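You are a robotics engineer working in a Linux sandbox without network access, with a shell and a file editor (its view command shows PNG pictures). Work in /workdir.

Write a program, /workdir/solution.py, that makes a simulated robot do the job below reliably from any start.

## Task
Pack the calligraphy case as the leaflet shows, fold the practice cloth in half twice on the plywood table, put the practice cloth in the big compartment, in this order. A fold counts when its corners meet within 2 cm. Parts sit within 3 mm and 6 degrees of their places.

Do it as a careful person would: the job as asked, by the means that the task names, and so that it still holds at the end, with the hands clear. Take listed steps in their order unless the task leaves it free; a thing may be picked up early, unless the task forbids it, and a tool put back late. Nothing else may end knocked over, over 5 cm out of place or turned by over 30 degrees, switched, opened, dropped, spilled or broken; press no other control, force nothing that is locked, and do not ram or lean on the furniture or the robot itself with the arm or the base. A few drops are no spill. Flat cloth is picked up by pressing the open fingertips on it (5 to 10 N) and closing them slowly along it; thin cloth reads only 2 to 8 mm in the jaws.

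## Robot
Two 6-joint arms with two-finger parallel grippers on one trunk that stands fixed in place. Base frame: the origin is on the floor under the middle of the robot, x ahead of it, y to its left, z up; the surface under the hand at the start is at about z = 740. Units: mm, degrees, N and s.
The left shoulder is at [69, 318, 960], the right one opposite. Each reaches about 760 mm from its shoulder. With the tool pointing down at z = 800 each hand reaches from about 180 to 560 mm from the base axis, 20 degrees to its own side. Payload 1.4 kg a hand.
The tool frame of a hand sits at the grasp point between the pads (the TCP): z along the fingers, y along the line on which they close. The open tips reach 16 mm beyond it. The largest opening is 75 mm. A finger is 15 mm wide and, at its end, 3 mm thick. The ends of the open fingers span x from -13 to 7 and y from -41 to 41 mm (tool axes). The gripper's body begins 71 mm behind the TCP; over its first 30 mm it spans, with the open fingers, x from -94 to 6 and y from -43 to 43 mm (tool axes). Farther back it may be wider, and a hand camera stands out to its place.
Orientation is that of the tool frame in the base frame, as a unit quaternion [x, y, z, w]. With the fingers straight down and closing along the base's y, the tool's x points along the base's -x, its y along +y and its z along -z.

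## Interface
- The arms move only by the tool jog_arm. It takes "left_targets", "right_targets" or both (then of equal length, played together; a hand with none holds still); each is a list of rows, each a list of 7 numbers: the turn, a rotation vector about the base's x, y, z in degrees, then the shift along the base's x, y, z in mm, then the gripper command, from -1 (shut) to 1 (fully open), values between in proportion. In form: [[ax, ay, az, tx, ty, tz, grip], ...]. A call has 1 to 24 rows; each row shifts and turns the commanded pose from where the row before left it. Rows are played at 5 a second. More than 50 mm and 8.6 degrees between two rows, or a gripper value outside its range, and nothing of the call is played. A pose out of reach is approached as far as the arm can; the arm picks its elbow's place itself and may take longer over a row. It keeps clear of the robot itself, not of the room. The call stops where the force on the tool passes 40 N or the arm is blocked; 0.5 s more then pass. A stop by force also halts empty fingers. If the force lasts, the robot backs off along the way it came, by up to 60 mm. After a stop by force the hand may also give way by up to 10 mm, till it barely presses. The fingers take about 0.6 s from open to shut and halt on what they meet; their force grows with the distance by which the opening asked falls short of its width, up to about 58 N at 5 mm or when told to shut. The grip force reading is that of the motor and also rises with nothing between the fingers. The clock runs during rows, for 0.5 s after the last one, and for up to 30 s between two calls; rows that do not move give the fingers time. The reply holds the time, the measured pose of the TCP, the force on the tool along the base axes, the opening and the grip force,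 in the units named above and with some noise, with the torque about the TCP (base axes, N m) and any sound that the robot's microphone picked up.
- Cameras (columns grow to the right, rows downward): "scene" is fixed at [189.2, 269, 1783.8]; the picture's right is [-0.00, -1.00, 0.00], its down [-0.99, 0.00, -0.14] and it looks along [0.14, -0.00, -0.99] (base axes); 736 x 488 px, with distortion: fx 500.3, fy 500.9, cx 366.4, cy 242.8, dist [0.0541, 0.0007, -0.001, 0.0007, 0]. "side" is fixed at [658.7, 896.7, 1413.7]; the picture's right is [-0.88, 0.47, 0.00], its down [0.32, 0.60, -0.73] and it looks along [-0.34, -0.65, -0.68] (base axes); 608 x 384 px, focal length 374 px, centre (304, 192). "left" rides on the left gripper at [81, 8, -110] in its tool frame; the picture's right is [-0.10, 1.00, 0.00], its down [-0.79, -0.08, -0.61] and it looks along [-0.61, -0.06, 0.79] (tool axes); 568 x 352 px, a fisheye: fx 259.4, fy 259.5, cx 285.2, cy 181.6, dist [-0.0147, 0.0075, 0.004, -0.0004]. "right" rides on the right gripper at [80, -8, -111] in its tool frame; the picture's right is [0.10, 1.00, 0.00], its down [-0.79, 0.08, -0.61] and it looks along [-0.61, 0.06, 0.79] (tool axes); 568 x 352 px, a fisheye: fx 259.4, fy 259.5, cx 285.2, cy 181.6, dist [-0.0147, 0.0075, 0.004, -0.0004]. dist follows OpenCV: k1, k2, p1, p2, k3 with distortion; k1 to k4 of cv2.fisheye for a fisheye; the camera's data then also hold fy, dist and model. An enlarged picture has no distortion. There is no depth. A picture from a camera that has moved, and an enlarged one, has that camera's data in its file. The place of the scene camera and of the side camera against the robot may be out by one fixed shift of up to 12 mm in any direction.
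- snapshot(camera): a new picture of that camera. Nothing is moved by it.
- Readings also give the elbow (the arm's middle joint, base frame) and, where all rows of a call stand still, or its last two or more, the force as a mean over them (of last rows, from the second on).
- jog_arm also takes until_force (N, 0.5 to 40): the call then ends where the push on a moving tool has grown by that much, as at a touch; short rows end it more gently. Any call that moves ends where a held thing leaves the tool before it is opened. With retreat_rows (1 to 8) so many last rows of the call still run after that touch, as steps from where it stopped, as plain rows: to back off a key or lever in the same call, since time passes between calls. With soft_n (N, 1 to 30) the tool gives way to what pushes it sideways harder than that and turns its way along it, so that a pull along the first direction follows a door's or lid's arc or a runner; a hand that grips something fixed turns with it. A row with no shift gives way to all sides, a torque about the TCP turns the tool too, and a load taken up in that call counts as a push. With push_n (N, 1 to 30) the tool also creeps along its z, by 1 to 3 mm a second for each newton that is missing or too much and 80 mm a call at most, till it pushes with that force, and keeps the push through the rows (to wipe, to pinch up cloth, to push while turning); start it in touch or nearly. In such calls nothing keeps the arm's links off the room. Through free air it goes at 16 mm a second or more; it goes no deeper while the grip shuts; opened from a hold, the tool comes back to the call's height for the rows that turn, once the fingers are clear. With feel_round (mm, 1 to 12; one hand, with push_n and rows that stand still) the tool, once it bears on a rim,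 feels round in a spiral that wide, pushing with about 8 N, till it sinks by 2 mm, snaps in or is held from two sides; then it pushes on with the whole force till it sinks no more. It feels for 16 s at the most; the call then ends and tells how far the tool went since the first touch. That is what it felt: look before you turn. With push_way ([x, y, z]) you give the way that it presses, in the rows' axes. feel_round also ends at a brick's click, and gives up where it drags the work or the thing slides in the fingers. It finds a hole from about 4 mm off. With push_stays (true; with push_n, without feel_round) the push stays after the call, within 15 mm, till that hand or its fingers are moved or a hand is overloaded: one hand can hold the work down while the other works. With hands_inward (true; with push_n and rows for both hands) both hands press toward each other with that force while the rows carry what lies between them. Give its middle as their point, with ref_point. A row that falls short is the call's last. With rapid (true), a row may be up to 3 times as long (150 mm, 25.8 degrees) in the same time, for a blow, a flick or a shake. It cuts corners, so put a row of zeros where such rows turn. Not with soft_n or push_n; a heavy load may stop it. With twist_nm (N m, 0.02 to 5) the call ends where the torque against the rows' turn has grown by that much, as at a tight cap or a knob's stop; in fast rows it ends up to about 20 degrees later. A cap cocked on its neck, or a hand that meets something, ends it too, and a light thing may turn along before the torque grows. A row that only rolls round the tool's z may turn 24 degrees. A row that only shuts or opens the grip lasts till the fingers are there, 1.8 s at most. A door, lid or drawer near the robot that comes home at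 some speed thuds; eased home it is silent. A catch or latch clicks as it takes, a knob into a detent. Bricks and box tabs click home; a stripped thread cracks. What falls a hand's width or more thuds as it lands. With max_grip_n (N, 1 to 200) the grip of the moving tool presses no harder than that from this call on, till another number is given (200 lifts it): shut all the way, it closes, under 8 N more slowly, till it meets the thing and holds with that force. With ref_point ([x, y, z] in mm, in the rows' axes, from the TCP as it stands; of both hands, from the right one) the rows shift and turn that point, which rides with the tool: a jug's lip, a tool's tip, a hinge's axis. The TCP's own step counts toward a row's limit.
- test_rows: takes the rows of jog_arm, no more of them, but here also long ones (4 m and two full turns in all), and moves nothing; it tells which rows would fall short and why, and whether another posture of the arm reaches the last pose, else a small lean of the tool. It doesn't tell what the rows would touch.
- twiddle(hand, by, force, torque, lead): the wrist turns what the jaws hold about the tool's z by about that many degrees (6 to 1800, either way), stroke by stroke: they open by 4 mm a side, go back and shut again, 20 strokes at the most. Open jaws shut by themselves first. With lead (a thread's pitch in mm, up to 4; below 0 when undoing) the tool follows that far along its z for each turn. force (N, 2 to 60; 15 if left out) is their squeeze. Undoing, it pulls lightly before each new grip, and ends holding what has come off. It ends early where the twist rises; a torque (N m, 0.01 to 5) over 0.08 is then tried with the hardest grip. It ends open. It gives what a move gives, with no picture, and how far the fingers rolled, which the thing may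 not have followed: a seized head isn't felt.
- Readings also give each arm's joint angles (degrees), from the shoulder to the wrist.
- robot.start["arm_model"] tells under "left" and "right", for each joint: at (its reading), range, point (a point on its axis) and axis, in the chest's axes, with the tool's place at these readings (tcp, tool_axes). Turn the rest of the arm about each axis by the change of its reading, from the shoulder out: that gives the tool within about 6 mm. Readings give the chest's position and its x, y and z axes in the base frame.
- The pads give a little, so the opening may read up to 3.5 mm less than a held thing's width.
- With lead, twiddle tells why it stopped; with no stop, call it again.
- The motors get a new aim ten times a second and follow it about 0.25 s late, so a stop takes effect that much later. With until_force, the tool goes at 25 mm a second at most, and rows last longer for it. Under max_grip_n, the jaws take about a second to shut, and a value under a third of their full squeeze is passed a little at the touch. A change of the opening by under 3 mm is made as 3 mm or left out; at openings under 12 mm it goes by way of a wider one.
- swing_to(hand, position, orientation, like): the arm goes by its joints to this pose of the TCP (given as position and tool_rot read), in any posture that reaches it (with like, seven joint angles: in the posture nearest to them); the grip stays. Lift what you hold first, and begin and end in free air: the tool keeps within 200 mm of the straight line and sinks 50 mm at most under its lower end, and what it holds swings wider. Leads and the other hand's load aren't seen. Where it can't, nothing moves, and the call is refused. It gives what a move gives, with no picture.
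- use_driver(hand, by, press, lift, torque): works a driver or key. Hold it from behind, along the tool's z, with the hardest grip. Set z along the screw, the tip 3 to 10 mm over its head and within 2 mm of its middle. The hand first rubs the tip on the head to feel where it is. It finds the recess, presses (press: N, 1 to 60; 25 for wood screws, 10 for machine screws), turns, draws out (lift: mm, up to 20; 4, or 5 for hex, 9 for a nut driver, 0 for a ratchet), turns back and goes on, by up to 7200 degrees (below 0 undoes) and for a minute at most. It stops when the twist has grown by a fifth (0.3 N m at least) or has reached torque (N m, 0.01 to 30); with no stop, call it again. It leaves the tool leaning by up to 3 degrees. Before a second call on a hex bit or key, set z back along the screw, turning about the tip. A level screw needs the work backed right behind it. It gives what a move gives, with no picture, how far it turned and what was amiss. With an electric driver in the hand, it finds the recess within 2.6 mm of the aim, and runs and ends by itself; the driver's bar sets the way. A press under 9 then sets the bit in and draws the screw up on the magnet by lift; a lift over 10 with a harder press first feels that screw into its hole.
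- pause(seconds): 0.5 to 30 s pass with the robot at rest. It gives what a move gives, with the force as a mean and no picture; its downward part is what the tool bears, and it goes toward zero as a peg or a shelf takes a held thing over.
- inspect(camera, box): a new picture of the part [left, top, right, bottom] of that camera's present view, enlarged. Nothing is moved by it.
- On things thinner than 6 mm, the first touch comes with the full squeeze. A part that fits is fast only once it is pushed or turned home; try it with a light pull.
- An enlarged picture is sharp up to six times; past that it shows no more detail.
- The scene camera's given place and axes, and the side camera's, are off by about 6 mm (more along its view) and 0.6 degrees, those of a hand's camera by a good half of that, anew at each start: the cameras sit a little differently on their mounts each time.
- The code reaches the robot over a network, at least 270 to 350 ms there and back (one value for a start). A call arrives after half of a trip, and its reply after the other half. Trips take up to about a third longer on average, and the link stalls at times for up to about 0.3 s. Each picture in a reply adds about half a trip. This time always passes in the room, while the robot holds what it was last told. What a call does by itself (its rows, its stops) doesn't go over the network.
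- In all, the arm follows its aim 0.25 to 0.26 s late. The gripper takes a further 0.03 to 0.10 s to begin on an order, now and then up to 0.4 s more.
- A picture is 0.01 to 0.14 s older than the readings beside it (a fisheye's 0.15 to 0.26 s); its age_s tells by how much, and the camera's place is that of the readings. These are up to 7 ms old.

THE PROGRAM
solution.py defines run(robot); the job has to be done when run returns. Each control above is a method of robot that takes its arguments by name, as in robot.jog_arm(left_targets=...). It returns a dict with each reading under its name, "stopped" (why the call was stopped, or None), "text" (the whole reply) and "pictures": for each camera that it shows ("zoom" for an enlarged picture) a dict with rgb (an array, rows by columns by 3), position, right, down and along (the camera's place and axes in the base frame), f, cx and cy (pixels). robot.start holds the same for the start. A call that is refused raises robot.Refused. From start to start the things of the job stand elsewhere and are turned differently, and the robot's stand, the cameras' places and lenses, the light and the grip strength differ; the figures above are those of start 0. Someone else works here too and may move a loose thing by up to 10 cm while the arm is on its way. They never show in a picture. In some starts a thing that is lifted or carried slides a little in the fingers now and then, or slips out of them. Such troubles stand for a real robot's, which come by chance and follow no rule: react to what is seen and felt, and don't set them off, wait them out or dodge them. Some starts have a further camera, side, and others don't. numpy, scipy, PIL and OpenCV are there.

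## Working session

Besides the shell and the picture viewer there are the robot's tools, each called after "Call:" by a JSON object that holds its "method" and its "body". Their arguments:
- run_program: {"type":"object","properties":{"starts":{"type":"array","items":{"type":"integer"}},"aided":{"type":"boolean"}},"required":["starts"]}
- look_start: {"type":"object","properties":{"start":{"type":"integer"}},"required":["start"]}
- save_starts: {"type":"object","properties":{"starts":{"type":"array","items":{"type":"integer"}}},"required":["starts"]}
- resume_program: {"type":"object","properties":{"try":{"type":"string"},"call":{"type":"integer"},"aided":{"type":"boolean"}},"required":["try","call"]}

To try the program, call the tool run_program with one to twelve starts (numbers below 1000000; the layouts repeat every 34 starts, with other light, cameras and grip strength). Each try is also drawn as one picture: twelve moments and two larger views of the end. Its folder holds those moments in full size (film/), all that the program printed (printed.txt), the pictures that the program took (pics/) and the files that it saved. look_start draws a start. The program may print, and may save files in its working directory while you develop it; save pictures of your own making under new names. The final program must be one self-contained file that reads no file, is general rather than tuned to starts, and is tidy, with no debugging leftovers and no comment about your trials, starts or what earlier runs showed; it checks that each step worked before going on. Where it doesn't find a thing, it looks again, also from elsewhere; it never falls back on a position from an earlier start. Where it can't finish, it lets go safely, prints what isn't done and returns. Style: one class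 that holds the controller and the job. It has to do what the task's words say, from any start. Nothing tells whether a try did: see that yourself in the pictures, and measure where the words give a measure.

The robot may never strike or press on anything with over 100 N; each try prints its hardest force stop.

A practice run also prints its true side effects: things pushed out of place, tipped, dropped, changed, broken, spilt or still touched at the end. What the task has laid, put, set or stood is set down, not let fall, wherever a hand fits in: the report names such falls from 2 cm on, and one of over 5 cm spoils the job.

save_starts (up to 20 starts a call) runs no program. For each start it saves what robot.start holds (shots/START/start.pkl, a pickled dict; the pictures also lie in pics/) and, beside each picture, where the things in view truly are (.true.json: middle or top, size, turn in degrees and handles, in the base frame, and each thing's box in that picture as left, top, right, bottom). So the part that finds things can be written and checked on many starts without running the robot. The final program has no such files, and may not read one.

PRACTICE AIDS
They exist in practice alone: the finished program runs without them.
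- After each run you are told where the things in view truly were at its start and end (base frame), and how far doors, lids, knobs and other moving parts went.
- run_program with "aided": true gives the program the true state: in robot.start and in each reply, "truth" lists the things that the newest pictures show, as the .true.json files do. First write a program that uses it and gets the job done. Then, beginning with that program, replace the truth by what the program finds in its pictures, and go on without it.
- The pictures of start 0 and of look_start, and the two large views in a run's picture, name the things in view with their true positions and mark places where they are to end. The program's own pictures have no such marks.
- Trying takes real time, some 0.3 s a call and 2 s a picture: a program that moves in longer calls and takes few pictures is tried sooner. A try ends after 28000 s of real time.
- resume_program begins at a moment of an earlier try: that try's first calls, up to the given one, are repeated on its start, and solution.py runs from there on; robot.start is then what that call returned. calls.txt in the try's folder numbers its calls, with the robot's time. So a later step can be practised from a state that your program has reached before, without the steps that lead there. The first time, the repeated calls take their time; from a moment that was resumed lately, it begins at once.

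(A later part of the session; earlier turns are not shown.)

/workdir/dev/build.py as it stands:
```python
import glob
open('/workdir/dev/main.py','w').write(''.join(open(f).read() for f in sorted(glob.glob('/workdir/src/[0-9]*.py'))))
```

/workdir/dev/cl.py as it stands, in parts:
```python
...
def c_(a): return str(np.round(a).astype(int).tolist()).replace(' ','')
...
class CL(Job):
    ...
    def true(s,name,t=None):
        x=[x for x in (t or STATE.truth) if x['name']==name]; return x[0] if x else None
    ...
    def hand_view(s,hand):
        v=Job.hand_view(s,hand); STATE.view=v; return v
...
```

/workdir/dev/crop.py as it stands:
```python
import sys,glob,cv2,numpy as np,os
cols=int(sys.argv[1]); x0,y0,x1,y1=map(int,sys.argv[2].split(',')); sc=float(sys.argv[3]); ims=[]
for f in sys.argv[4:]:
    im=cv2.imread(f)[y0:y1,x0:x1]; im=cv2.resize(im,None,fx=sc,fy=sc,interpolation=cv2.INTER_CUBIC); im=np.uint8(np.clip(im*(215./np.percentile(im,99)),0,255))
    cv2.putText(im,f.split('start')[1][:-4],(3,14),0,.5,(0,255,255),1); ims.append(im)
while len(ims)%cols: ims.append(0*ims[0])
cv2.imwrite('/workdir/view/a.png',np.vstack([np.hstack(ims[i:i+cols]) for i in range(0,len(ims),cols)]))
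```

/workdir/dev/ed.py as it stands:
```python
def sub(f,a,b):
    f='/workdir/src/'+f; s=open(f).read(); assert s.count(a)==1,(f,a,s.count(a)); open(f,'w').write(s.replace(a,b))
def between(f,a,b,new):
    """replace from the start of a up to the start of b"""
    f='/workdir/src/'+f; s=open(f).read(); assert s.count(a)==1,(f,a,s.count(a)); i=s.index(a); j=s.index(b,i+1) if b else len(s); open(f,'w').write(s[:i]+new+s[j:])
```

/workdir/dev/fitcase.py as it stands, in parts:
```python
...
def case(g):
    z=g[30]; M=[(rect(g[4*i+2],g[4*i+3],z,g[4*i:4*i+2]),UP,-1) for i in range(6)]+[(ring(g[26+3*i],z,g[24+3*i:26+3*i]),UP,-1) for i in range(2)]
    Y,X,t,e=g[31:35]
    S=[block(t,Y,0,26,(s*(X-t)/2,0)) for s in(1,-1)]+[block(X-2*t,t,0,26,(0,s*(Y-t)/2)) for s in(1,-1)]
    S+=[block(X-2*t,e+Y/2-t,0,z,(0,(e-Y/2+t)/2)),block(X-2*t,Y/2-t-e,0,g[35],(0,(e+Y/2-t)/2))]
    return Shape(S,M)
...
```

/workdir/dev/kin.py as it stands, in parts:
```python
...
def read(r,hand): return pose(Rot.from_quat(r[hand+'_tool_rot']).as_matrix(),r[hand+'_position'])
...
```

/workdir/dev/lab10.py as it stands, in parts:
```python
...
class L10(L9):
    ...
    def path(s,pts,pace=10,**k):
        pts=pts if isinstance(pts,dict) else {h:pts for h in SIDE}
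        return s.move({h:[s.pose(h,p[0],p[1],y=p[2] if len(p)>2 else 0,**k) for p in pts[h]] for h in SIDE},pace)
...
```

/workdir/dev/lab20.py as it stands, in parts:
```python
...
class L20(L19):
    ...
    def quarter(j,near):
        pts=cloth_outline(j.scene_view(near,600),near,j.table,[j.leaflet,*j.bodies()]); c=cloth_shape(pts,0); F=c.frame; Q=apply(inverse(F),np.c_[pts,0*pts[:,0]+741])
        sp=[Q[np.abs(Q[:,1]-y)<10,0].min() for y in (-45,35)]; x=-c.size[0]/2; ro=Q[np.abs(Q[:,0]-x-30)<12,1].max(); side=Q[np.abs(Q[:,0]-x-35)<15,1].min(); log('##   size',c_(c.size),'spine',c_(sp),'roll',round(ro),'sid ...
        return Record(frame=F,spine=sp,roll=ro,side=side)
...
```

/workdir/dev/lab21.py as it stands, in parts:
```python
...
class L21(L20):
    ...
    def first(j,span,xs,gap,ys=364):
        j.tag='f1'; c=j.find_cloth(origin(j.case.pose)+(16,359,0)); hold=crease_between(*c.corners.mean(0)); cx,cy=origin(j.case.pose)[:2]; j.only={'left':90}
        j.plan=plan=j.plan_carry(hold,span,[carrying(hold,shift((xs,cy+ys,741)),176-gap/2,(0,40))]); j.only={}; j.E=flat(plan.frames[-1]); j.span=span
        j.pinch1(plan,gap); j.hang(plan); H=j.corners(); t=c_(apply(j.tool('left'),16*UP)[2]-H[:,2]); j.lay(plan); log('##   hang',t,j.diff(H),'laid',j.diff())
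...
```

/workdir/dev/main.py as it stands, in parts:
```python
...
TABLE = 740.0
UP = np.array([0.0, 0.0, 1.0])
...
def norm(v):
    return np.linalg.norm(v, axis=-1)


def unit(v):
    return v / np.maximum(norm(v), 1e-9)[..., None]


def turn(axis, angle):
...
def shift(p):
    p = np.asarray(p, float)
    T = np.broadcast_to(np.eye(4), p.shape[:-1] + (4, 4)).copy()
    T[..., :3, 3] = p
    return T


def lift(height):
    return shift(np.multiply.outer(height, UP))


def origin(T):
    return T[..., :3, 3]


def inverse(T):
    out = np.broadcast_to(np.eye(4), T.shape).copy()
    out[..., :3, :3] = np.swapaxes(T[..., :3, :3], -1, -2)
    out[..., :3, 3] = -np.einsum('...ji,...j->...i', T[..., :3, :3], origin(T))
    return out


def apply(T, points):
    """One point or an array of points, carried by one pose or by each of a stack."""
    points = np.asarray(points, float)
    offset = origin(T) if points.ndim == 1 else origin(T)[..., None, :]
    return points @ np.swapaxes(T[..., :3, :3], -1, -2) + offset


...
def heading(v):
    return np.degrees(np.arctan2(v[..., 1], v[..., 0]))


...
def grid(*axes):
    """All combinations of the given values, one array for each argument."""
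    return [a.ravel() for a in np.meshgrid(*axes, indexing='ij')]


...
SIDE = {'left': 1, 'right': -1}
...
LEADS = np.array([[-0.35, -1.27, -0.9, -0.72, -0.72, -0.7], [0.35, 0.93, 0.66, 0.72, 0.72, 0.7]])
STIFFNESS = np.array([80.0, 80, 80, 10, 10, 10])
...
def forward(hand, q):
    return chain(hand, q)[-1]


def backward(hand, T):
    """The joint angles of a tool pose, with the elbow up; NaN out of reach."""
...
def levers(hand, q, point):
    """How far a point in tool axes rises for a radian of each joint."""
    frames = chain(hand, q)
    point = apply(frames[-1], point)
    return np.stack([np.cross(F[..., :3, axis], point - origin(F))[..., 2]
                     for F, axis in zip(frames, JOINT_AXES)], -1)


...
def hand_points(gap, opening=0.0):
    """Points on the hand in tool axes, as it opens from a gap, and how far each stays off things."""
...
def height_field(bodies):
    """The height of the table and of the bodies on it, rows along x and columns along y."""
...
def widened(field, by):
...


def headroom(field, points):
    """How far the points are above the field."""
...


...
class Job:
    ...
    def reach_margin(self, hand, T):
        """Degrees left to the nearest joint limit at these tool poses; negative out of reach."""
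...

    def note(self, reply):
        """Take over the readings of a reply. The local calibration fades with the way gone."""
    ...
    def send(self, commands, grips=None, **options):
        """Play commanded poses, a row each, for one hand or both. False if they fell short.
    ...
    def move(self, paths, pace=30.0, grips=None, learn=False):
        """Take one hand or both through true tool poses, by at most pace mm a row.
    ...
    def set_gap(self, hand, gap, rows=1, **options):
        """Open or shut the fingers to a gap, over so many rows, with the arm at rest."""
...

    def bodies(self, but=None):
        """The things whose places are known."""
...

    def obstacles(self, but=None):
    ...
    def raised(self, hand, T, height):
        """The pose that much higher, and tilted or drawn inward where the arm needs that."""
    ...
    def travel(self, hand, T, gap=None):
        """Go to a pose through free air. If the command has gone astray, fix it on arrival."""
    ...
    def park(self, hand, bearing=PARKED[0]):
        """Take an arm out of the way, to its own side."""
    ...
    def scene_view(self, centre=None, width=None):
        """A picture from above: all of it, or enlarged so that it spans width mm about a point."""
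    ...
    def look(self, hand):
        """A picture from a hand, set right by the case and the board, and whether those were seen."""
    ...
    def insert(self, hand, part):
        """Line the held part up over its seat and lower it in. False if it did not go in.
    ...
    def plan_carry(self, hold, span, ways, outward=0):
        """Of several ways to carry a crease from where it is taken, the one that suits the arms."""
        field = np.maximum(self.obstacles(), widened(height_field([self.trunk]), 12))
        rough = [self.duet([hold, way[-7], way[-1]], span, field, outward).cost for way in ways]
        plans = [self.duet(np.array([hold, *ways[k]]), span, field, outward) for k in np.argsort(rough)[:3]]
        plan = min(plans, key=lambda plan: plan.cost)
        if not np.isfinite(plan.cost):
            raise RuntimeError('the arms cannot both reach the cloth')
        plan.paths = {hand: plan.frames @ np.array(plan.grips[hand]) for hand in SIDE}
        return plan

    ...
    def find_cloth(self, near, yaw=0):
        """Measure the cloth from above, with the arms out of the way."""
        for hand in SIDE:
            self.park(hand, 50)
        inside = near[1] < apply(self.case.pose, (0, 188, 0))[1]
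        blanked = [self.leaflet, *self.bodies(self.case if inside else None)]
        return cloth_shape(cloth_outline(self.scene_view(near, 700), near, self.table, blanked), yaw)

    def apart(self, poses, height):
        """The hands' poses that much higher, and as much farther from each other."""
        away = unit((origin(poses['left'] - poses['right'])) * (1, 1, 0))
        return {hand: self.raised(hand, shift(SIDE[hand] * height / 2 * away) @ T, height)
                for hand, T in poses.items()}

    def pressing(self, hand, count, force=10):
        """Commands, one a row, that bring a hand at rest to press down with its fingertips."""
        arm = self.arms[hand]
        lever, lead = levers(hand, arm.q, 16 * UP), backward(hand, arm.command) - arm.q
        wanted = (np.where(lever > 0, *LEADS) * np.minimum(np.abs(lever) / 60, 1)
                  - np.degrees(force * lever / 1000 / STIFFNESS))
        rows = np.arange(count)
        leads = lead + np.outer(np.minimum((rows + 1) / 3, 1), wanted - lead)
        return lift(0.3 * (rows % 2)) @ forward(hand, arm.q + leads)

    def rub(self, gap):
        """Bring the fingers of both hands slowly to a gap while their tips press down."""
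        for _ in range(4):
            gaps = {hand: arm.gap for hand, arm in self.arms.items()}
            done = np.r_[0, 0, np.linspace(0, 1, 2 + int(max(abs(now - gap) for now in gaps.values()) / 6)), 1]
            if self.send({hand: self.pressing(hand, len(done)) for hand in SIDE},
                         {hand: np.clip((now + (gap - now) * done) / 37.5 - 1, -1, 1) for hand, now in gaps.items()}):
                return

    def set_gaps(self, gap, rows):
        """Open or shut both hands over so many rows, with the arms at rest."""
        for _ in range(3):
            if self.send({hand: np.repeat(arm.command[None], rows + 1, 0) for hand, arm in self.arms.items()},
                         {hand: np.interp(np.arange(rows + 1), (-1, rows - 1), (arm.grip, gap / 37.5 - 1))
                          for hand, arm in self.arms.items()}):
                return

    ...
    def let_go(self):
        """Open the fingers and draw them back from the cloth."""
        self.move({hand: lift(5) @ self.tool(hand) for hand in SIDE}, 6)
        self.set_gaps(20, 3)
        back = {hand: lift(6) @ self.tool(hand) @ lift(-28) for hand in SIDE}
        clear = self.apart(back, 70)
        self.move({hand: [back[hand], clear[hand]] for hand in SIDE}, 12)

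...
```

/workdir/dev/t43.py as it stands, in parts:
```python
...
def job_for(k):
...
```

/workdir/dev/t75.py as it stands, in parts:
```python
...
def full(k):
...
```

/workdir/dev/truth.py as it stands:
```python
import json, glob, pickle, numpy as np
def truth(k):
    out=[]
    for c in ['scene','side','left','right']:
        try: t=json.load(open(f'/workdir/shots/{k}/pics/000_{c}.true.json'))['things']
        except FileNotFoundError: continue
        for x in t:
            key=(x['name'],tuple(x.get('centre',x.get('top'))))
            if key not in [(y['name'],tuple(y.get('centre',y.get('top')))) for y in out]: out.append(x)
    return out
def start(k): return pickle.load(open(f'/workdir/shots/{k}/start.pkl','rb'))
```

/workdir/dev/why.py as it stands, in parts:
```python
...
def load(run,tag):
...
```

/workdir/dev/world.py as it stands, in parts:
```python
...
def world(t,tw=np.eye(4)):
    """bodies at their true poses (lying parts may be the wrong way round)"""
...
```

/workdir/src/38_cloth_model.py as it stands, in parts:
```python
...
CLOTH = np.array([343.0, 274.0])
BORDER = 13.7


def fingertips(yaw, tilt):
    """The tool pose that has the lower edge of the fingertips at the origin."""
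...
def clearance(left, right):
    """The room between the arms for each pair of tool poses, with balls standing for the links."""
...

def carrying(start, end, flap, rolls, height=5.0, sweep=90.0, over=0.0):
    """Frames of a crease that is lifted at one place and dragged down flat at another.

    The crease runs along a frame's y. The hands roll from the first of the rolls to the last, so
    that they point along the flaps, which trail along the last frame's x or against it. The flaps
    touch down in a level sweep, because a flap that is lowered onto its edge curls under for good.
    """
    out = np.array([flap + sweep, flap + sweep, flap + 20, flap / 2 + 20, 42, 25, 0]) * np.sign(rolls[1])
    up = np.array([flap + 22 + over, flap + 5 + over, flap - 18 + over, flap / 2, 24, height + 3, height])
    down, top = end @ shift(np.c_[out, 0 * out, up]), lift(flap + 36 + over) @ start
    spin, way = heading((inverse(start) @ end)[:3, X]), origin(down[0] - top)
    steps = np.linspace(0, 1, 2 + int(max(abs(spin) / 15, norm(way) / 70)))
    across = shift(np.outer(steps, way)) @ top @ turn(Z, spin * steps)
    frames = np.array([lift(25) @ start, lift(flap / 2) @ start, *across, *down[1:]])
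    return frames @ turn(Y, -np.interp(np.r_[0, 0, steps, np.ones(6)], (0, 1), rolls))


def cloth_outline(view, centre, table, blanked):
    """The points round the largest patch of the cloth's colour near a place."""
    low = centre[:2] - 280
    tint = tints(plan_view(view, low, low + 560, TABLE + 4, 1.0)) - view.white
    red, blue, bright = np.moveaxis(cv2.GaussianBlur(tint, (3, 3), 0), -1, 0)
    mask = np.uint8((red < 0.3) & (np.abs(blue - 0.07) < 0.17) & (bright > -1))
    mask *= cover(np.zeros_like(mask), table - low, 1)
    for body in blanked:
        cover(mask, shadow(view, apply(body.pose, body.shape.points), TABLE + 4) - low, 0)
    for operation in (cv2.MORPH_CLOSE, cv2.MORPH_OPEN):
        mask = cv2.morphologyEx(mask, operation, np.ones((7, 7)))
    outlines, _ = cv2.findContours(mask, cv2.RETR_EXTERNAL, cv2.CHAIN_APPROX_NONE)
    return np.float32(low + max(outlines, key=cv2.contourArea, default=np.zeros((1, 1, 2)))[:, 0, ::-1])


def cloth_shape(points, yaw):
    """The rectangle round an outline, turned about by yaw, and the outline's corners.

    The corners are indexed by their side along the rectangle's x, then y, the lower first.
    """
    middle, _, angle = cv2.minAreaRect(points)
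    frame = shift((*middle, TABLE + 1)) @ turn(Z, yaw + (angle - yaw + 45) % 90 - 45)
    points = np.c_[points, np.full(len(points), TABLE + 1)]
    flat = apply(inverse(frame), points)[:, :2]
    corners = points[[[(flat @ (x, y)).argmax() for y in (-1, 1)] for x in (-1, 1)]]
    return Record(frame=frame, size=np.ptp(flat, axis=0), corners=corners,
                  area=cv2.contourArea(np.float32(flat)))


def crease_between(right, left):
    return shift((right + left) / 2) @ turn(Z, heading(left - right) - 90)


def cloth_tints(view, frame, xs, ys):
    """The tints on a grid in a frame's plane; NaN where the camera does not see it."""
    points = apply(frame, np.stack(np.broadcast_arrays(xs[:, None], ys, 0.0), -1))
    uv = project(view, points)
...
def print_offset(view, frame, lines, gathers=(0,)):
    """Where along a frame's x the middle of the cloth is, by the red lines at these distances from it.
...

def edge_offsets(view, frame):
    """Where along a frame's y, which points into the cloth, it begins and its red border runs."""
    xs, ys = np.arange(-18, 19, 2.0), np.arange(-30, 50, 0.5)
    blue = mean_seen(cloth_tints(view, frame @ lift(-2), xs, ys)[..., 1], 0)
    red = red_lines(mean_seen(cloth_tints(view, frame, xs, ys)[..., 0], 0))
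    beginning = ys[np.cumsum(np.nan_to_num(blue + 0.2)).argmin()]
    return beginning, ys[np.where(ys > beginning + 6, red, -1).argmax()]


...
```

View /workdir/view/a.png

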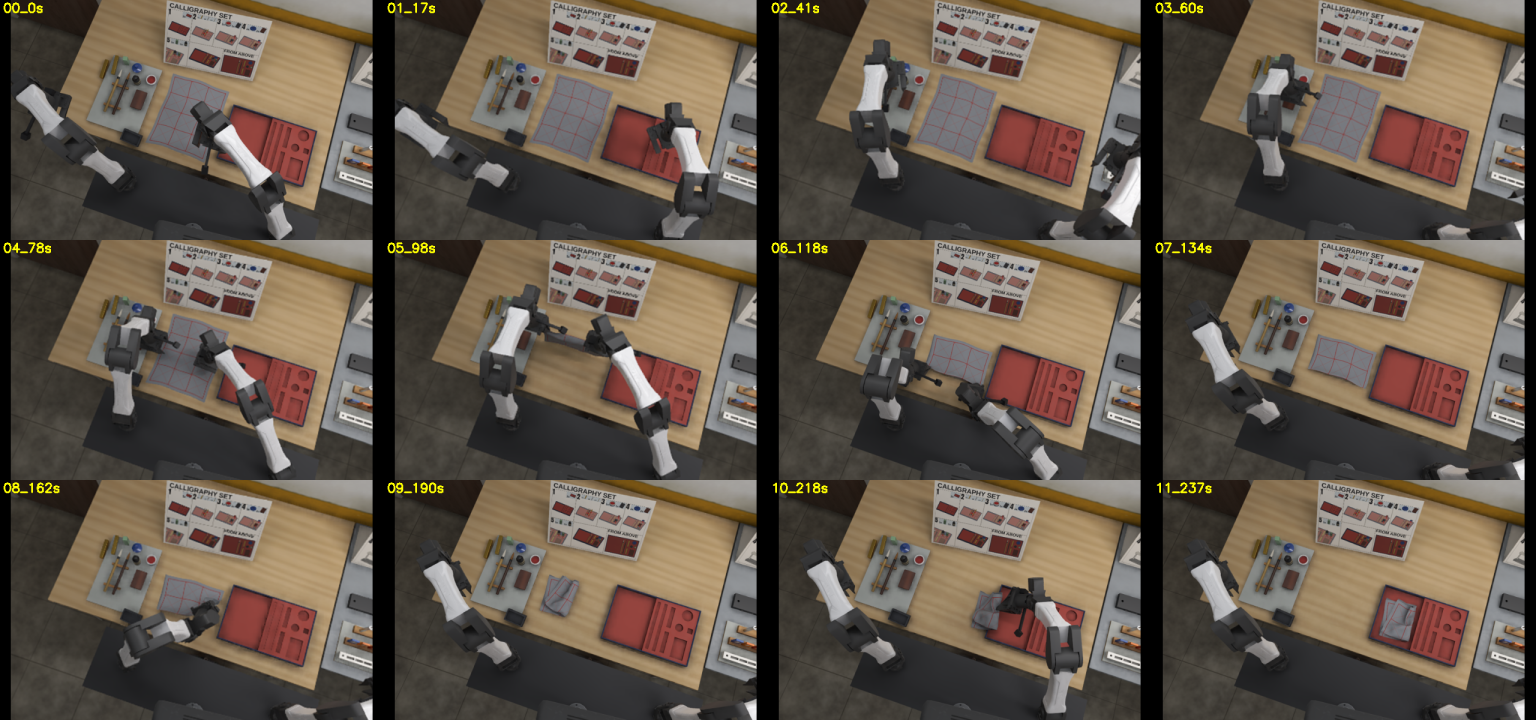

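```bash
cd /workdir; cat dev/t43.py dev/world.py dev/ed.py; cat > dev/t89.py <<'EOF'
from t75 import *
for k in range(34):
    j=job_for(k); cx,cy=origin(j.case.pose)[:2].round()
    import pickle,json,glob
    T=json.load(open(glob.glob(f'/workdir/shots/{k}/pics/*scene.true.json')[0])); T=T if isinstance(T,list) else T['things']
    from world import world
    ps=world(T).parts; lo=min(apply(p.pose,p.shape.points)[:,1].min() for p in ps)-cy
    print(k,int(cx),int(cy),round(lo),end=' | ')
EOF
cd dev; python t89.py
```

```text
from world import *
import pickle
def job_for(k):
    t=truth(k); W=world(t)
    class R: start=start(k)
    j=Job(R); j.case,j.board,j.rails=W.case,W.board,W.rails; j.leaflet.pose=None
    L=[x for x in t if 'leaflet' in x['name']]
    j.obstacles=lambda but=None: widened(height_field([*j.bodies(but),j.trunk]),2)
    for p in j.parts:
        p.pose=j.seats(p)[0]; p.packed=True
    j.C=np.array([x for x in t if x['name']=='practice cloth'][0]['own_corners'])*[1,1,0]+[0,0,741]
    return j
def ang(p,frames):
    return {h[0]:[int(angle_between(T[:3,2],-UP)) for T in p.paths[h]] for h in SIDE} if np.isfinite(p.cost) else ''
if __name__=='__main__':
  seen=set()
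  for k in range(34):
    j=job_for(k); cx,cy=origin(j.case.pose)[:2].round()
    if (cx,cy) in seen: continue
    seen.add((cx,cy)); C0=shift(j.C.mean(0))@turn(Z,-1.4); out=[]
    x0=max(cx-175,215)
    for th,side in((-90,1),(-90,-1),(-75,1),(-75,-1)):
        # side=+1: flaps toward frame +x = -y (toward the case)
        ext=(274*abs(np.cos(np.radians(th)))+171*abs(np.sin(np.radians(th))))/2; ex=(274*abs(np.sin(np.radians(th)))+171*abs(np.cos(np.radians(th))))/2
        H=shift((x0+ex,cy+188+24+ext,741))@turn(Z,th); E=H@shift((-side*85,0,0))
        p=j.duet(draping(C0,E,171,side),274-28)
        F=H@turn(Z,90); q=j.duet([F],171-32)
        out.append(f'{p.cost:.0f}/{q.cost:.0f}')
    print(k,(int(cx),int(cy)),*out,flush=True)
from rig import *
from truth import truth,start
NAME={'beige writing brush':0,'brown writing brush':1,'brass paperweight':2,'seal paste pot':4,'ink stone':5,'paste pot cover':6,'ink stone cover':7,'stone seal':8,'black ink bottle':9}
PARTS=make_parts()
def world(t,tw=np.eye(4)):
    """bodies at their true poses (lying parts may be the wrong way round)"""
    b=[x for x in t if x['name']=='calligraphy parts board'][0]; B=tw@shift([*b['centre'][:2],740])@turn(Z,(b['yaw']+45)%90-45)
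    c=[x for x in t if x['name']=='big compartment'][0]; C=tw@shift([c['top'][0],c['top'][1]-95,740])
    board,rails,case=Record(shape=BOARD,pose=B),Record(shape=RAILS,pose=B),Record(shape=CASE,pose=C)
    F=height_field([board,rails,case]); P=[copy.copy(p) for p in PARTS]
    for x in t:
        if x['name'] in NAME:
            k=NAME[x['name']]; k+=P[k].pose is not None; p=P[k]; T=tw@shift(x['centre'])@turn(Z,x['yaw']+90)
            if x['tilt']>60 and k>1: T=T@p.stances[1]
            if x['tilt']>60 and k>7: T=tw@shift(x['centre'])@turn(Z,x['yaw']+90)@p.stances[1]
            p.pose=settled(p,T,F); p.true=x
    return Record(board=board,rails=rails,case=case,parts=P,field=F)
def sub(f,a,b):
    f='/workdir/src/'+f; s=open(f).read(); assert s.count(a)==1,(f,a,s.count(a)); open(f,'w').write(s.replace(a,b))
def between(f,a,b,new):
    """replace from the start of a up to the start of b"""
    f='/workdir/src/'+f; s=open(f).read(); assert s.count(a)==1,(f,a,s.count(a)); i=s.index(a); j=s.index(b,i+1) if b else len(s); open(f,'w').write(s[:i]+new+s[j:])
0 398 -140 508 | 1 398 -290 486 | 2 398 -190 502 | 3 398 -190 520 | 4 398 -190 496 | 5 448 -140 485 | 6 348 -190 487 | 7 348 -90 517 | 8 398 -190 515 | 9 348 -290 519 | 10 448 -190 484 | 11 348 -240 478 | 12 448 -190 479 | 13 398 -140 512 | 14 398 -190 478 | 15 398 -140 501 | 16 498 -190 478 | 17 348 -240 512 | 18 348 -290 485 | 19 348 -190 507 | 20 398 -190 502 | 21 398 -240 509 | 22 348 -140 493 | 23 348 -240 507 | 24 448 -190 506 | 25 348 -240 499 | 26 398 -190 496 | 27 398 -190 523 | 28 348 -240 515 | 29 398 -90 477 | 30 398 -140 506 | 31 448 -140 525 | 32 448 -240 459 | 33 398 -190 483 | 
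```

```bash
cd /workdir; python dev/crop.py 6 150,0,430,240 1.1 runs/043_start{37,139,3,105}/x*_u{before,open,shut}.png runs/043_start{37,139}/x*_s{before,open,shut}.png
```

```text
(no output)
```

View /workdir/view/a.png

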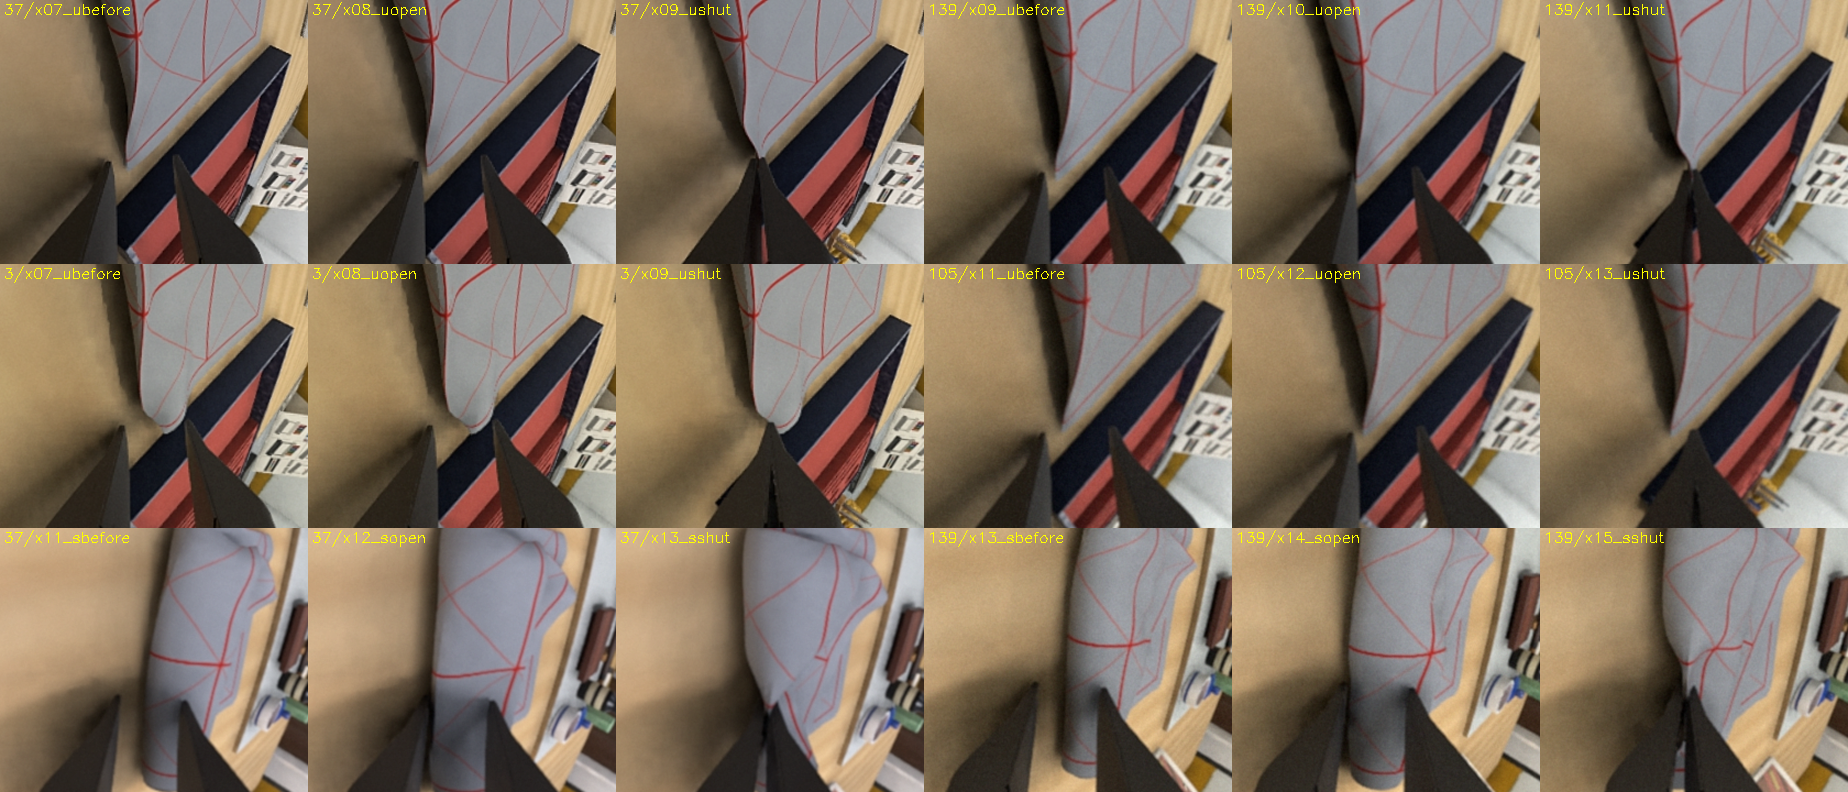

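```bash
cd /workdir; cp src/70_cloth.py old/70_cloth_M.py; cp src/38_cloth_model.py old/38_cloth_model_M.py; cat src/50_find.py; grep -n "def find_leaflet" -A40 src/*.py | cut -d- -f3- | head -70
```

```text
    def prepare(self):
        for hand in SIDE:
            self.swing(hand, forward(hand, PARKED * [SIDE[hand], 1, 1, 1, 1, 1]))
        self.survey()
        for hand in ('right', 'left'):
            self.calibrate(hand)
            self.park(hand, 20)

    # ------------------------------------------------------------------------------- finding parts

    def look(self, hand):
        """A picture from a hand, set right by the case and the board, and whether those were seen."""
        arm, view = self.arms[hand], self.hand_view(hand)
        if arm.held:
            arm.held.pose = self.tool(hand) @ arm.hold
        view.placed = self.localise(hand, view, self.landmarks(), self.bodies())
        if arm.held:
            arm.held.pose = self.tool(hand) @ arm.hold
        return view

    def search(self, part, view, enlarge):
        """Seek a part all over the table in a picture; its pose is None if it is not there."""
        others = self.bodies(part)
        field, blanked = height_field(others), [*others, self.leaflet]
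        ranked = sorted((guesses(part, view, spot, part.radius, 3, field, blanked)[0]
                         for spot in colour_spots(part, view, self.table, blanked)),
                        key=lambda guess: -guess.score)
        best, tried = Record(merit=0.65, pose=None), []
        for guess in ranked:
            spot = origin(guess.pose)
            if guess.score > 0.15 and best.merit < 1 and all(norm(spot - old) > 15 for old in tried):
                tried.append(spot)
                close = self.scene_view(spot, 240 + 1.5 * part.radius) if enlarge else view
                best = max(best, recognise(part, close, spot, 12, field, others), key=lambda f: f.merit)
        part.pose = best.pose

    def survey(self):
        """Find the furniture and the loose parts from above."""
        for hand in SIDE:
            if self.table is not None:
                self.park(hand)
        before = self.case.pose
        whole = self.find_furniture()
        loose = [part for part in self.parts
                 if not part.packed and all(part is not arm.held for arm in self.arms.values())]
        for part in self.parts:
            if part.packed:
                part.pose = self.case.pose @ inverse(before) @ part.pose
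        for part in loose:
            part.pose = None
        for part in loose:
            self.search(part, whole, True)

    def seek(self, part):
        """Look for a lost part from above, then through the hands' cameras."""
        self.survey()
        spots = [('left', self.board, (0, 0, 0)), ('right', self.case, (0, -60, 0)),
                 ('left', self.board, (0, -260, 0)), ('right', self.case, (0, 180, 0)),
                 ('left', self.board, (-120, 100, 0)), ('left', self.board, (160, 60, 0))]
        for hand, body, spot in spots:
            if part.pose is None:
                self.take_turn(hand)
                self.travel(hand, self.gaze(hand, apply(body.pose, spot), 170, tilt=-5), 75)
                self.search(part, self.look(hand), False)
        if part.pose is None:
            raise RuntimeError(f'the {part.name} was not found')

    def inspect_part(self, hand, part):
        """Measure a resting part from close by. False, and no pose, if it is not about there."""
        view, others = self.look(hand), self.bodies(part)
        fit = recognise(part, view, origin(part.pose), 15, height_field(others), others, part.pose)
        if fit.merit < 0.6:
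            part.pose = None
        return view
src/37_search.py:75:def find_leaflet(view, case):
    """The pose of the leaflet's foot, where the plywood meets white paper behind the case."""
    def paper(rgb):
        return likeness(rgb, view.white, ['white']) / 10 - likeness(rgb, view.white, ['plywood']) / 5

    x, y = origin(case.pose)[:2]
    slab = find_slab(view, 30, 420, 5, paper, 3, (x + 135, y - 300), (x + 380, y + 900))
    return slab @ shift((-15, 0, 0))


def shadow(view, points, z):
    """Where the points appear on the plane at height z."""
    eye = origin(eye_pose(view))
    return (eye + (points - eye) * ((z - eye[2]) / (points[:, 2] - eye[2]))[:, None])[:, :2]


def find_table(view, things):
    """The corners of the table top on which these things stand, as far as it is seen."""
    cell, low = 4.0, np.array([100.0, -700.0])
    wood = likeness(plan_view(view, low, (900, 950), TABLE, cell), view.white, ['plywood', 'bamboo'])
    wood = cv2.morphologyEx(np.uint8(wood > 0.5), cv2.MORPH_OPEN, np.ones((3, 3)))
    cover(wood, (np.vstack([apply(t.pose, t.shape.points)[:, :2] for t in things]) - low) / cell, 1)
    _, labels, sizes, _ = cv2.connectedComponentsWithStats(cv2.dilate(wood, np.ones((9, 9))))
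    cells = np.argwhere(wood * (labels == 1 + sizes[1:, cv2.CC_STAT_AREA].argmax()))
    return low + cell * cells[ConvexHull(cells).vertices]


def colour_plan(colours, view, low, high, z, cell, others):
    """A plan of where the colours show, with the other bodies blanked, but for case and board."""
    plan = likeness(plan_view(view, low, high, z, cell), view.white, colours).astype(np.float32)
    for body in others:
        if not any(body.shape is shape for shape in (CASE, BOARD, RAILS)):
            cover(plan, (shadow(view, apply(body.pose, body.shape.points), z) - low) / cell, 0)
    return plan


def colour_spots(part, view, table, others, count=5):
    """The places on the table where the part's main colour shows most."""
    cell, z, low = 3.0, TABLE + 20, table.min(0)
    size = np.sort(np.ptp(part.shape.points, axis=0))
    plan = colour_plan(part.colours[:1], view, low, table.max(0), z, cell, others)
```

```bash
cd /workdir; cat > /tmp/e.py <<'EOF'
import sys; sys.path.insert(0,'/workdir/dev')
from ed import *
f='38_cloth_model.py'
sub(f,'''BORDER = 13.7
''','''PINCH_GAP = 50.0
SCOOP_GAP, SCOOP_ROLL = 32.0, 46.0
''')
between(f,'def carrying(','def cloth_outline','''def skimming(T, gap, height):
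    """The tool pose moved up or down so that its open fingertips are that high over the table."""
    tips = apply(T, np.c_[(*grid((-5.9, 5.3), (-gap / 2 - 3, gap / 2 + 3)), np.full(4, 16.0))])
    return lift(TABLE + height - tips[:, 2].min()) @ T


def scooping(crease, depth):
    """The frame between the fingertips when the lower one is that far under a crease.

    Here and below a crease runs along its frame's y, with the flaps toward x.
    """
    return crease @ shift((depth, 0, 0)) @ turn(Y, -SCOOP_ROLL) @ shift((SCOOP_GAP / 2, 0, 0))


def carrying(start, end):
    """Frames of the cloth's middle, which is lifted at one place and dragged down flat at another.

    The flaps touch down in a level sweep, because a flap that is lowered onto its edge curls under.
    """
    flap = CLOTH[0] / 2 - PINCH_GAP / 2 + 4
    out = np.array([flap + 90, flap + 90, flap + 20, flap / 2 + 20, 42, 25, 0])
    up = np.array([flap + 22, flap + 5, flap - 18, flap / 2, 24, 8, 5])
    down, top = end @ shift(np.c_[out, 0 * out, up]), lift(flap + 36) @ start
    spin, way = heading((inverse(start) @ end)[:3, X]), origin(down[0] - top)
    steps = np.linspace(0, 1, 2 + int(max(abs(spin) / 15, norm(way) / 70)))
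    across = shift(np.outer(steps, way)) @ top @ turn(Z, spin * steps)
    frames = np.array([lift(25) @ start, lift(flap / 2) @ start, *across, *down[1:]])
    return frames @ turn(Y, -40 * np.r_[0, 0, steps, np.ones(6)])


def turning_over(spine, length):
    """Frames of the fingertips that take a spine near its right end and lay that on the left one."""
    reach, angle = length / 2 - 22, np.r_[np.arange(10, 180, 20), 180]
    late = (angle / 180) ** 2
    arc = (spine @ shift(np.c_[20 - 12 * late, 2 * late, 9 + 0 * late]) @ turn(Y, -SCOOP_ROLL)
           @ turn(Z, angle) @ shift(np.outer(10 * np.sin(np.radians(angle)) - reach, (0, 1, 0))))
    return np.array([scooping(spine @ shift((0, -reach, 0)), 14), *arc])


def towing(crease, case):
    """Frames of the fingertips that take a crease and draw it over the wall into the compartment."""
    end, hold = case @ shift((0, 42, 5)) @ turn(Z, 90), scooping(crease, 12)
    far, aside, _ = origin(inverse(end) @ hold)
    out = np.r_[far - 12, np.linspace(far - 45, 100, 4), 55, 22, 7, 0]
    up = np.r_[46, np.full(4, 70), 62, 36, 18, 9]
    left = np.clip((out - 100) / (far - 112), 0, 1)
    way = (end @ shift(np.c_[out, aside * left, up]) @ turn(Z, heading((inverse(end) @ crease)[:3, X]) * left)
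           @ turn(Y, -np.interp(out, (7, 22), (32, SCOOP_ROLL))))
    return np.array([hold, lift(15) @ hold, *way])


''')
between(f,'def cloth_shape(','def crease_between','''def cloth_shape(points, yaw):
    """The rectangle round an outline, turned about by yaw, and the outline's corners.

    The corners are indexed by their side along the rectangle's x, then y, the lower first.
    """
    middle, _, angle = cv2.minAreaRect(points)
    frame = shift((*middle, TABLE + 1)) @ turn(Z, yaw + (angle - yaw + 45) % 90 - 45)
    points = np.c_[points, np.full(len(points), TABLE + 1)]
    flat = apply(inverse(frame), points)[:, :2]
    corners = points[[[(flat @ (x, y)).argmax() for y in (-1, 1)] for x in (-1, 1)]]
    return Record(frame=frame, size=np.ptp(flat, axis=0), corners=corners, points=points,
                  area=cv2.contourArea(np.float32(flat)))


def near_side(cloth, frame, ys):
    """The points of an outline that are lowest along a frame's x, at these places along its y."""
    flat = apply(inverse(frame), cloth.points)
    return apply(frame, [(flat[np.abs(flat[:, 1] - y) < 10, 0].min(), y, 0) for y in ys])


''')
between(f,'def edge_offsets(',None,'')
s=open('/workdir/src/'+f).read().rstrip()+'\n\n\n'; open('/workdir/src/'+f,'w').write(s)
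EOF
python /tmp/e.py; cat > src/70_cloth.py <<'EOF'

    # ------------------------------------------------------------------------- planning the cloth

    def keep_out(self):
        return np.maximum(self.obstacles(), widened(height_field([self.trunk]), 12))

    def postures(self, hand, tips, spin, field, last, gap):
        """The best tool poses that have the fingertips at a frame, with their costs and angles.

        Where the hand takes hold, open by gap, it has no last angles and does not roll.
        """
        tilt, roll = grid(np.arange(-45, 46, 5), [0] if last is None else np.arange(-60, 61, 5))
        T = tips @ turn(Y, roll) @ fingertips(spin, tilt)
        margin = np.minimum(self.reach_margin(hand, T), self.reach_margin(hand, lift(12) @ T))
        cost = (tilt / (10 if last is None else 20)) ** 2 + (roll / 12) ** 2 + np.maximum(0, 9 - margin)
        if last is not None:
            cost += ((tilt - last[0]) / 12) ** 2 + ((roll - last[1]) / 20) ** 2
        best = np.flatnonzero(margin > 2.5)
        best = best[cost[best].argsort()[:80]]
        points, keep_off = hand_points(0, gap + 8 if last is None else 26)
        room = (headroom(field, apply(T[best], points)) - keep_off)[:, points[:, 2] < -12].min(1, initial=99)
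        cost, best = (cost[best] + np.maximum(0, 6 - room))[room > 0], best[room > 0]
        return Record(poses=T[best], costs=cost, angles=np.c_[tilt, roll][best])

    def solo(self, hand, frames, field):
        """The cheapest way for a hand to scoop a crease and hold it through its frames."""
        best = Record(cost=np.inf)
        for spin in (90, -90):
            plan, last = Record(cost=0, hand=hand, frames=frames, path=[]), None
            for frame in frames:
                options = self.postures(hand, frame, spin, field, last, SCOOP_GAP)
                plan.cost += options.costs.min(initial=np.inf)
                if plan.cost >= best.cost:
                    break
                last = options.angles[options.costs.argmin()]
                plan.path.append(options.poses[options.costs.argmin()])
            best = min(best, plan, key=lambda plan: plan.cost)
        return best

    def duet(self, frames, field, span=220):
        """The cheapest way for the hands, span apart, to pinch a crease and hold it through its frames."""
        best = Record(cost=np.inf)
        for spins in zip(*grid((90, -90), (90, -90))):
            plan, last = Record(cost=0, frames=frames, paths={hand: [] for hand in SIDE}), [None, None]
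            for frame in frames:
                left, right = both = [
                    self.postures(hand, frame @ shift((0, SIDE[hand] * span / 2, 0)), spin, field, angles, PINCH_GAP)
                    for hand, spin, angles in zip(SIDE, spins, last)]
                room = clearance(left.poses, right.poses)
                costs = np.where(room > 8, left.costs[:, None] + right.costs + np.maximum(0, 35 - room) / 2, np.inf)
                plan.cost += costs.min(initial=np.inf)
                if plan.cost >= best.cost:
                    break
                chosen = np.unravel_index(costs.argmin(), costs.shape)
                last = [options.angles[k] for options, k in zip(both, chosen)]
                for hand, options, k in zip(SIDE, both, chosen):
                    plan.paths[hand].append(options.poses[k])
            best = min(best, plan, key=lambda plan: plan.cost)
        return best

    def lies_free(self, spine, field):
        """Whether the once folded cloth would lie on bare table with its spine there."""
        points = apply(spine, np.c_[(*grid(np.linspace(-10, 185, 16), np.linspace(-150, 150, 20)), np.full(320, 3.0))])
        table = np.float32(self.table)
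        return (headroom(field, points).min() > 0
                and all(cv2.pointPolygonTest(table, tuple(point[:2]), False) > 0 for point in points))

    def plan_first_fold(self, cloth):
        """Choose the place for the first fold so that it suits the steps after it as well."""
        hold, field, case = crease_between(*cloth.corners.mean(0)), self.keep_out(), self.case.pose
        options = []
        for x, y, yaw in zip(*grid(np.arange(270, 440, 20), (345, 365, 385), (0, -10, -20))):
            spine = shift((x, case[Y, 3] + y, TABLE + 1)) @ turn(Z, yaw)
            if self.lies_free(spine, field):
                crease = spine @ shift((86, -8, 0)) @ turn(Z, 90)
                cost = (2 * self.solo('left', turning_over(spine, CLOTH[1])[[0, 5, -1]], field).cost
                        + 2 * self.solo('right', towing(crease, case)[[0, 2]], field).cost
                        + (yaw / 10) ** 2 + ((crease[X, 3] - case[X, 3]) / 30) ** 2)
                options.append(Record(cost=cost, frames=np.array([hold, *carrying(hold, spine @ shift((15, 6, 0)))])))
        options = sorted(options, key=lambda option: option.cost)[:14]
        for option in options:
            option.cost += self.duet(option.frames[[0, -7, -1]], field).cost
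        for option in sorted(options, key=lambda option: option.cost):
            plan = self.duet(option.frames, field)
            if np.isfinite(plan.cost + option.cost):
                return plan
        raise RuntimeError('the arms cannot both reach the cloth')

    # --------------------------------------------------------------------------- handling the cloth

    def find_cloth(self, near, yaw=0):
        """Measure the cloth from above, with the arms out of the way."""
        for hand in SIDE:
            self.park(hand, 50)
        inside = near[1] < apply(self.case.pose, (0, 188, 0))[1]
        blanked = [self.leaflet, *self.bodies(self.case if inside else None)]
        return cloth_shape(cloth_outline(self.scene_view(near, 700), near, self.table, blanked), yaw)

    def apart(self, poses, height):
        """The hands' poses that much higher, and as much farther from each other."""
        away = unit((origin(poses['left'] - poses['right'])) * (1, 1, 0))
        return {hand: self.raised(hand, shift(SIDE[hand] * height / 2 * away) @ T, height)
                for hand, T in poses.items()}

    def rise(self, height, pace=6):
        self.move({hand: lift(height) @ self.tool(hand) for hand in SIDE}, pace)

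    def pressing(self, hand, count, force=10):
        """Commands, one a row, that bring a hand at rest to press down with its fingertips."""
        arm = self.arms[hand]
        lever, lead = levers(hand, arm.q, 16 * UP), backward(hand, arm.command) - arm.q
        wanted = (np.where(lever > 0, *LEADS) * np.minimum(np.abs(lever) / 60, 1)
                  - np.degrees(force * lever / 1000 / STIFFNESS))
        rows = np.arange(count)
        leads = lead + np.outer(np.minimum((rows + 1) / 3, 1), wanted - lead)
        return lift(0.3 * (rows % 2)) @ forward(hand, arm.q + leads)

    def rub(self, gap):
        """Bring the fingers of both hands slowly to a gap while their tips press down."""
        gaps = {hand: arm.gap for hand, arm in self.arms.items()}
        done = np.r_[0, 0, 0, np.linspace(0, 1, 2 + int(max(abs(now - gap) for now in gaps.values()) / 6))]
        self.send({hand: self.pressing(hand, len(done)) for hand in SIDE},
                  {hand: np.clip((now + (gap - now) * done) / 37.5 - 1, -1, 1) for hand, now in gaps.items()})

    def set_gaps(self, gap, rows):
        """Open or shut both hands over so many rows, with the arms at rest."""
        for _ in range(3):
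            if self.send({hand: np.repeat(arm.command[None], rows + 1, 0) for hand, arm in self.arms.items()},
                         {hand: np.interp(np.arange(rows + 1), (-1, rows - 1), (arm.grip, gap / 37.5 - 1))
                          for hand, arm in self.arms.items()}):
                return

    def print_under(self, hand, crease, lines, gathers=(0,)):
        """How the cloth's middle lies to a hand's fingertips, with the step that would lead there."""
        view, tool = self.hand_view(hand), self.tool(hand)
        tip = apply(tool, 16 * UP) - 5.6 * abs(tool[2, 0]) * UP
        frame = shift(tip - origin(crease)) @ crease @ turn(Z, 90 + 90 * SIDE[hand])
        found = print_offset(view, frame, lines, gathers)
        found.step = shift(found.offset * frame[:3, X])
        return found

    def pinch(self, plan):
        """Pinch up a pleat along the cloth's middle with both hands. False if it came out uneven.

        The fingers stop pressing before they shut, or the pleat would snap through and draw in cloth.
        """
        crease, poses = plan.frames[0], {hand: path[0] for hand, path in plan.paths.items()}
        for hand, T in self.apart(poses, 80).items():
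            self.travel(hand, T, PINCH_GAP)
            self.look(hand)
        self.move({hand: [self.raised(hand, T, 40), lift(25) @ T, lift(8) @ T] for hand, T in poses.items()},
                  10, learn=True)
        for attempt in range(4):
            self.move(poses, 4)
            self.send({hand: self.pressing(hand, 4) for hand in SIDE})
            found = {hand: self.print_under(hand, crease, (0, 79)) for hand in SIDE}
            if max(abs(middle.offset) for middle in found.values()) <= 2 or attempt == 3:
                break
            self.rise(10)
            poses = {hand: found[hand].step @ T for hand, T in poses.items()}
            self.move({hand: [lift(14) @ T, lift(8) @ T] for hand, T in poses.items()}, 6)
        self.rub(21)
        self.rise(1.5, 4)
        self.set_gaps(0, 1)
        pleats = [self.print_under(hand, crease, (79, 158), np.arange(10, 50)) for hand in SIDE]
        self.move({hand: [lift(2) @ self.tool(hand), lift(25) @ poses[hand]] for hand in SIDE}, 8)
        return all(abs(pleat.offset) < 5 and 18 < pleat.gather < 29 for pleat in pleats)

    def let_go(self, hands):
        """Open the fingers and draw them back from the cloth."""
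        self.move({hand: lift(5) @ self.tool(hand) for hand in hands}, 6)
        for hand in hands:
            self.set_gap(hand, 20, 3)
        back = {hand: lift(6) @ self.tool(hand) @ lift(-28) for hand in hands}
        clear = self.apart(back, 70) if len(hands) > 1 else {hand: self.raised(hand, T, 70) for hand, T in back.items()}
        self.move({hand: [back[hand], clear[hand]] for hand in hands}, 12)

    def scoop(self, plan):
        """Take a crease by its faces, one finger under it and one over it, and lift it a little."""
        hand, way = plan.hand, unit(plan.frames[0][:3, X] * (1, 1, 0))
        T = skimming(plan.path[0], SCOOP_GAP, self.skim)
        over, high, low, near, close = (shift(up * UP - back * way) @ T
                                        for back, up in ((40, 0), (36, 25), (30, 12), (26, 5), (16, 1)))
        self.travel(hand, self.raised(hand, over, 70), SCOOP_GAP)
        self.look(hand)
        self.move({hand: [high, low, near]}, 10, learn=True)
        self.move({hand: [close, T]}, 5)
        self.set_gap(hand, 0, 2)
        self.move({hand: [lift(2) @ self.tool(hand), plan.path[1]]}, 8)
        return self.arms[hand].gap

    def fold_once(self, cloth):
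        plan = self.plan_first_fold(cloth)
        self.pinch(plan)
        self.move({hand: path[2:-6] for hand, path in plan.paths.items()}, 18)
        self.note(self.robot.pause(seconds=1.5))
        self.move({hand: path[-6:] for hand, path in plan.paths.items()}, 8)
        self.let_go(SIDE)
        return self.find_cloth(apply(plan.frames[-1], (0, 0, -100)), heading(plan.frames[-1][:3, X]))

    def fold_again(self, half):
        spine = crease_between(*near_side(half, half.frame, (-105, 105)))
        ends = [near_side(half, spine @ turn(Z, 90 * side), (-30 * side,))[0] for side in (1, -1)]
        right, left = apply(inverse(spine), ends)[:, Y]
        spine = spine @ shift((0, (right + left) / 2, 0))
        plan = self.solo('left', turning_over(spine, left - right), self.keep_out())
        self.scoop(plan)
        self.move({'left': plan.path[2:-1]}, 12)
        self.move({'left': plan.path[-1]}, 5)
        self.let_go(['left'])
        return self.find_cloth(apply(spine, (86, 68, 0)), heading(spine[:3, X]))

    def stow(self, quarter):
        crease = crease_between(*near_side(quarter, quarter.frame @ turn(Z, 90), (-40, 40)))
        plan = self.solo('right', towing(crease, self.case.pose), self.keep_out())
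        self.scoop(plan)
        self.move({'right': plan.path[2:]}, 8)
        self.let_go(['right'])
        return self.find_cloth(apply(self.case.pose, (0, 95, 0)))
EOF
python dev/build.py; sed -i "s/^after(M,'edge_offsets'.*//" dev/cl.py; cat > dev/t90.py <<'EOF'
from t75 import *
seen=set()
for k in range(34):
    j=job_for(k); cx,cy=origin(j.case.pose)[:2].round()
    if (cx,cy) in seen: continue
    seen.add((cx,cy))
    if len(seen)%2!=int(sys.argv[1]): continue
    j=full(k); t=time.process_time(); print(k,int(cx),int(cy),end=' ')
    try:
        p=j.plan_first_fold(cloth_shape(np.float32(j.C[:,:2]),0)); E=flat(p.frames[-1]); S=E@shift((-15,-6,0)); f=j.keep_out()
        tl=lambda F,T:[int(round(np.degrees(np.arcsin((inverse(a)@b)[1,2])))) for a,b in zip(F,T)]
        a=j.solo('left',turning_over(S,274),f); b=j.solo('right',towing(S@shift((86,-8,0))@turn(Z,90),j.case.pose),f)
        print(f'c{p.cost:.0f} at',c_(origin(S)[:2]-(0,cy)),round(heading(S[:3,0])),[tl(p.frames[[0,-1]],np.array(p.paths[h])[[0,-1]]) for h in SIDE],f'flip {a.cost:.0f}',tl(a.frames,a.path)[::5],f'tow {b.cost:.0f}',tl(b.frames,b.path)[::5],round(time.process_time()-t),flush=True)
    except Exception as e: print('ERR',repr(e))
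EOF
cd dev; (python t90.py 0 > o1.txt 2>&1 &) ; python t90.py 1; sleep 5; cat o1.txt
```

```text
0 398 -140 c21 at [330,385] 0 [[-5, -10], [15, 10]] flip 1 [0, 0, 5] tow 1 [-5, -5, -5] 4
2 398 -190 c12 at [370,385] -10 [[-10, -5], [10, 15]] flip 0 [0, 0, 0] tow 0 [0, 0, 0] 4
6 348 -190 c14 at [330,385] 0 [[-10, -5], [10, 10]] flip 3 [0, 0, 10] tow 0 [0, 0, 0] 3
9 348 -290 c8 at [350,385] 0 [[-10, -10], [10, 10]] flip 3 [0, 0, 0] tow 0 [0, 0, 0] 3
11 348 -240 c10 at [350,385] 0 [[-10, -10], [10, 10]] flip 3 [0, 0, 0] tow 0 [0, 0, 0] 3
21 398 -240 c11 at [370,385] -10 [[-10, -5], [10, 15]] flip 0 [0, 0, 0] tow 0 [0, 0, 0] 3
29 398 -90 c34 at [330,365] 0 [[0, 0], [25, 20]] flip 2 [-10, -5, 0] tow 4 [-15, -5, -5] 3
1 398 -290 c9 at [370,385] -10 [[-10, -10], [10, 10]] flip 0 [0, 0, -5] tow 0 [0, 0, 0] 4
5 448 -140 c28 at [350,365] 0 [[0, -5], [25, 15]] flip 1 [0, 0, 5] tow 1 [-5, -5, -5] 3
7 348 -90 c25 at [330,365] -10 [[-5, -10], [20, 15]] flip 9 [-5, 0, -5] tow 1 [-5, -5, -5] 3
10 448 -190 c16 at [370,385] -10 [[-5, -5], [15, 15]] flip 0 [0, 0, 0] tow 0 [0, 0, 0] 4
16 498 -190 c27 at [390,385] -10 [[0, -5], [30, 15]] flip 0 [0, 0, 0] tow 0 [0, 0, 0] 3
22 348 -140 c19 at [330,385] 0 [[-10, -10], [10, 10]] flip 1 [0, 0, 5] tow 1 [-5, -5, -5] 3
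32 448 -240 c11 at [370,385] -10 [[-10, -5], [10, 15]] flip 0 [0, 0, 0] tow 0 [0, 0, 0] 3
```

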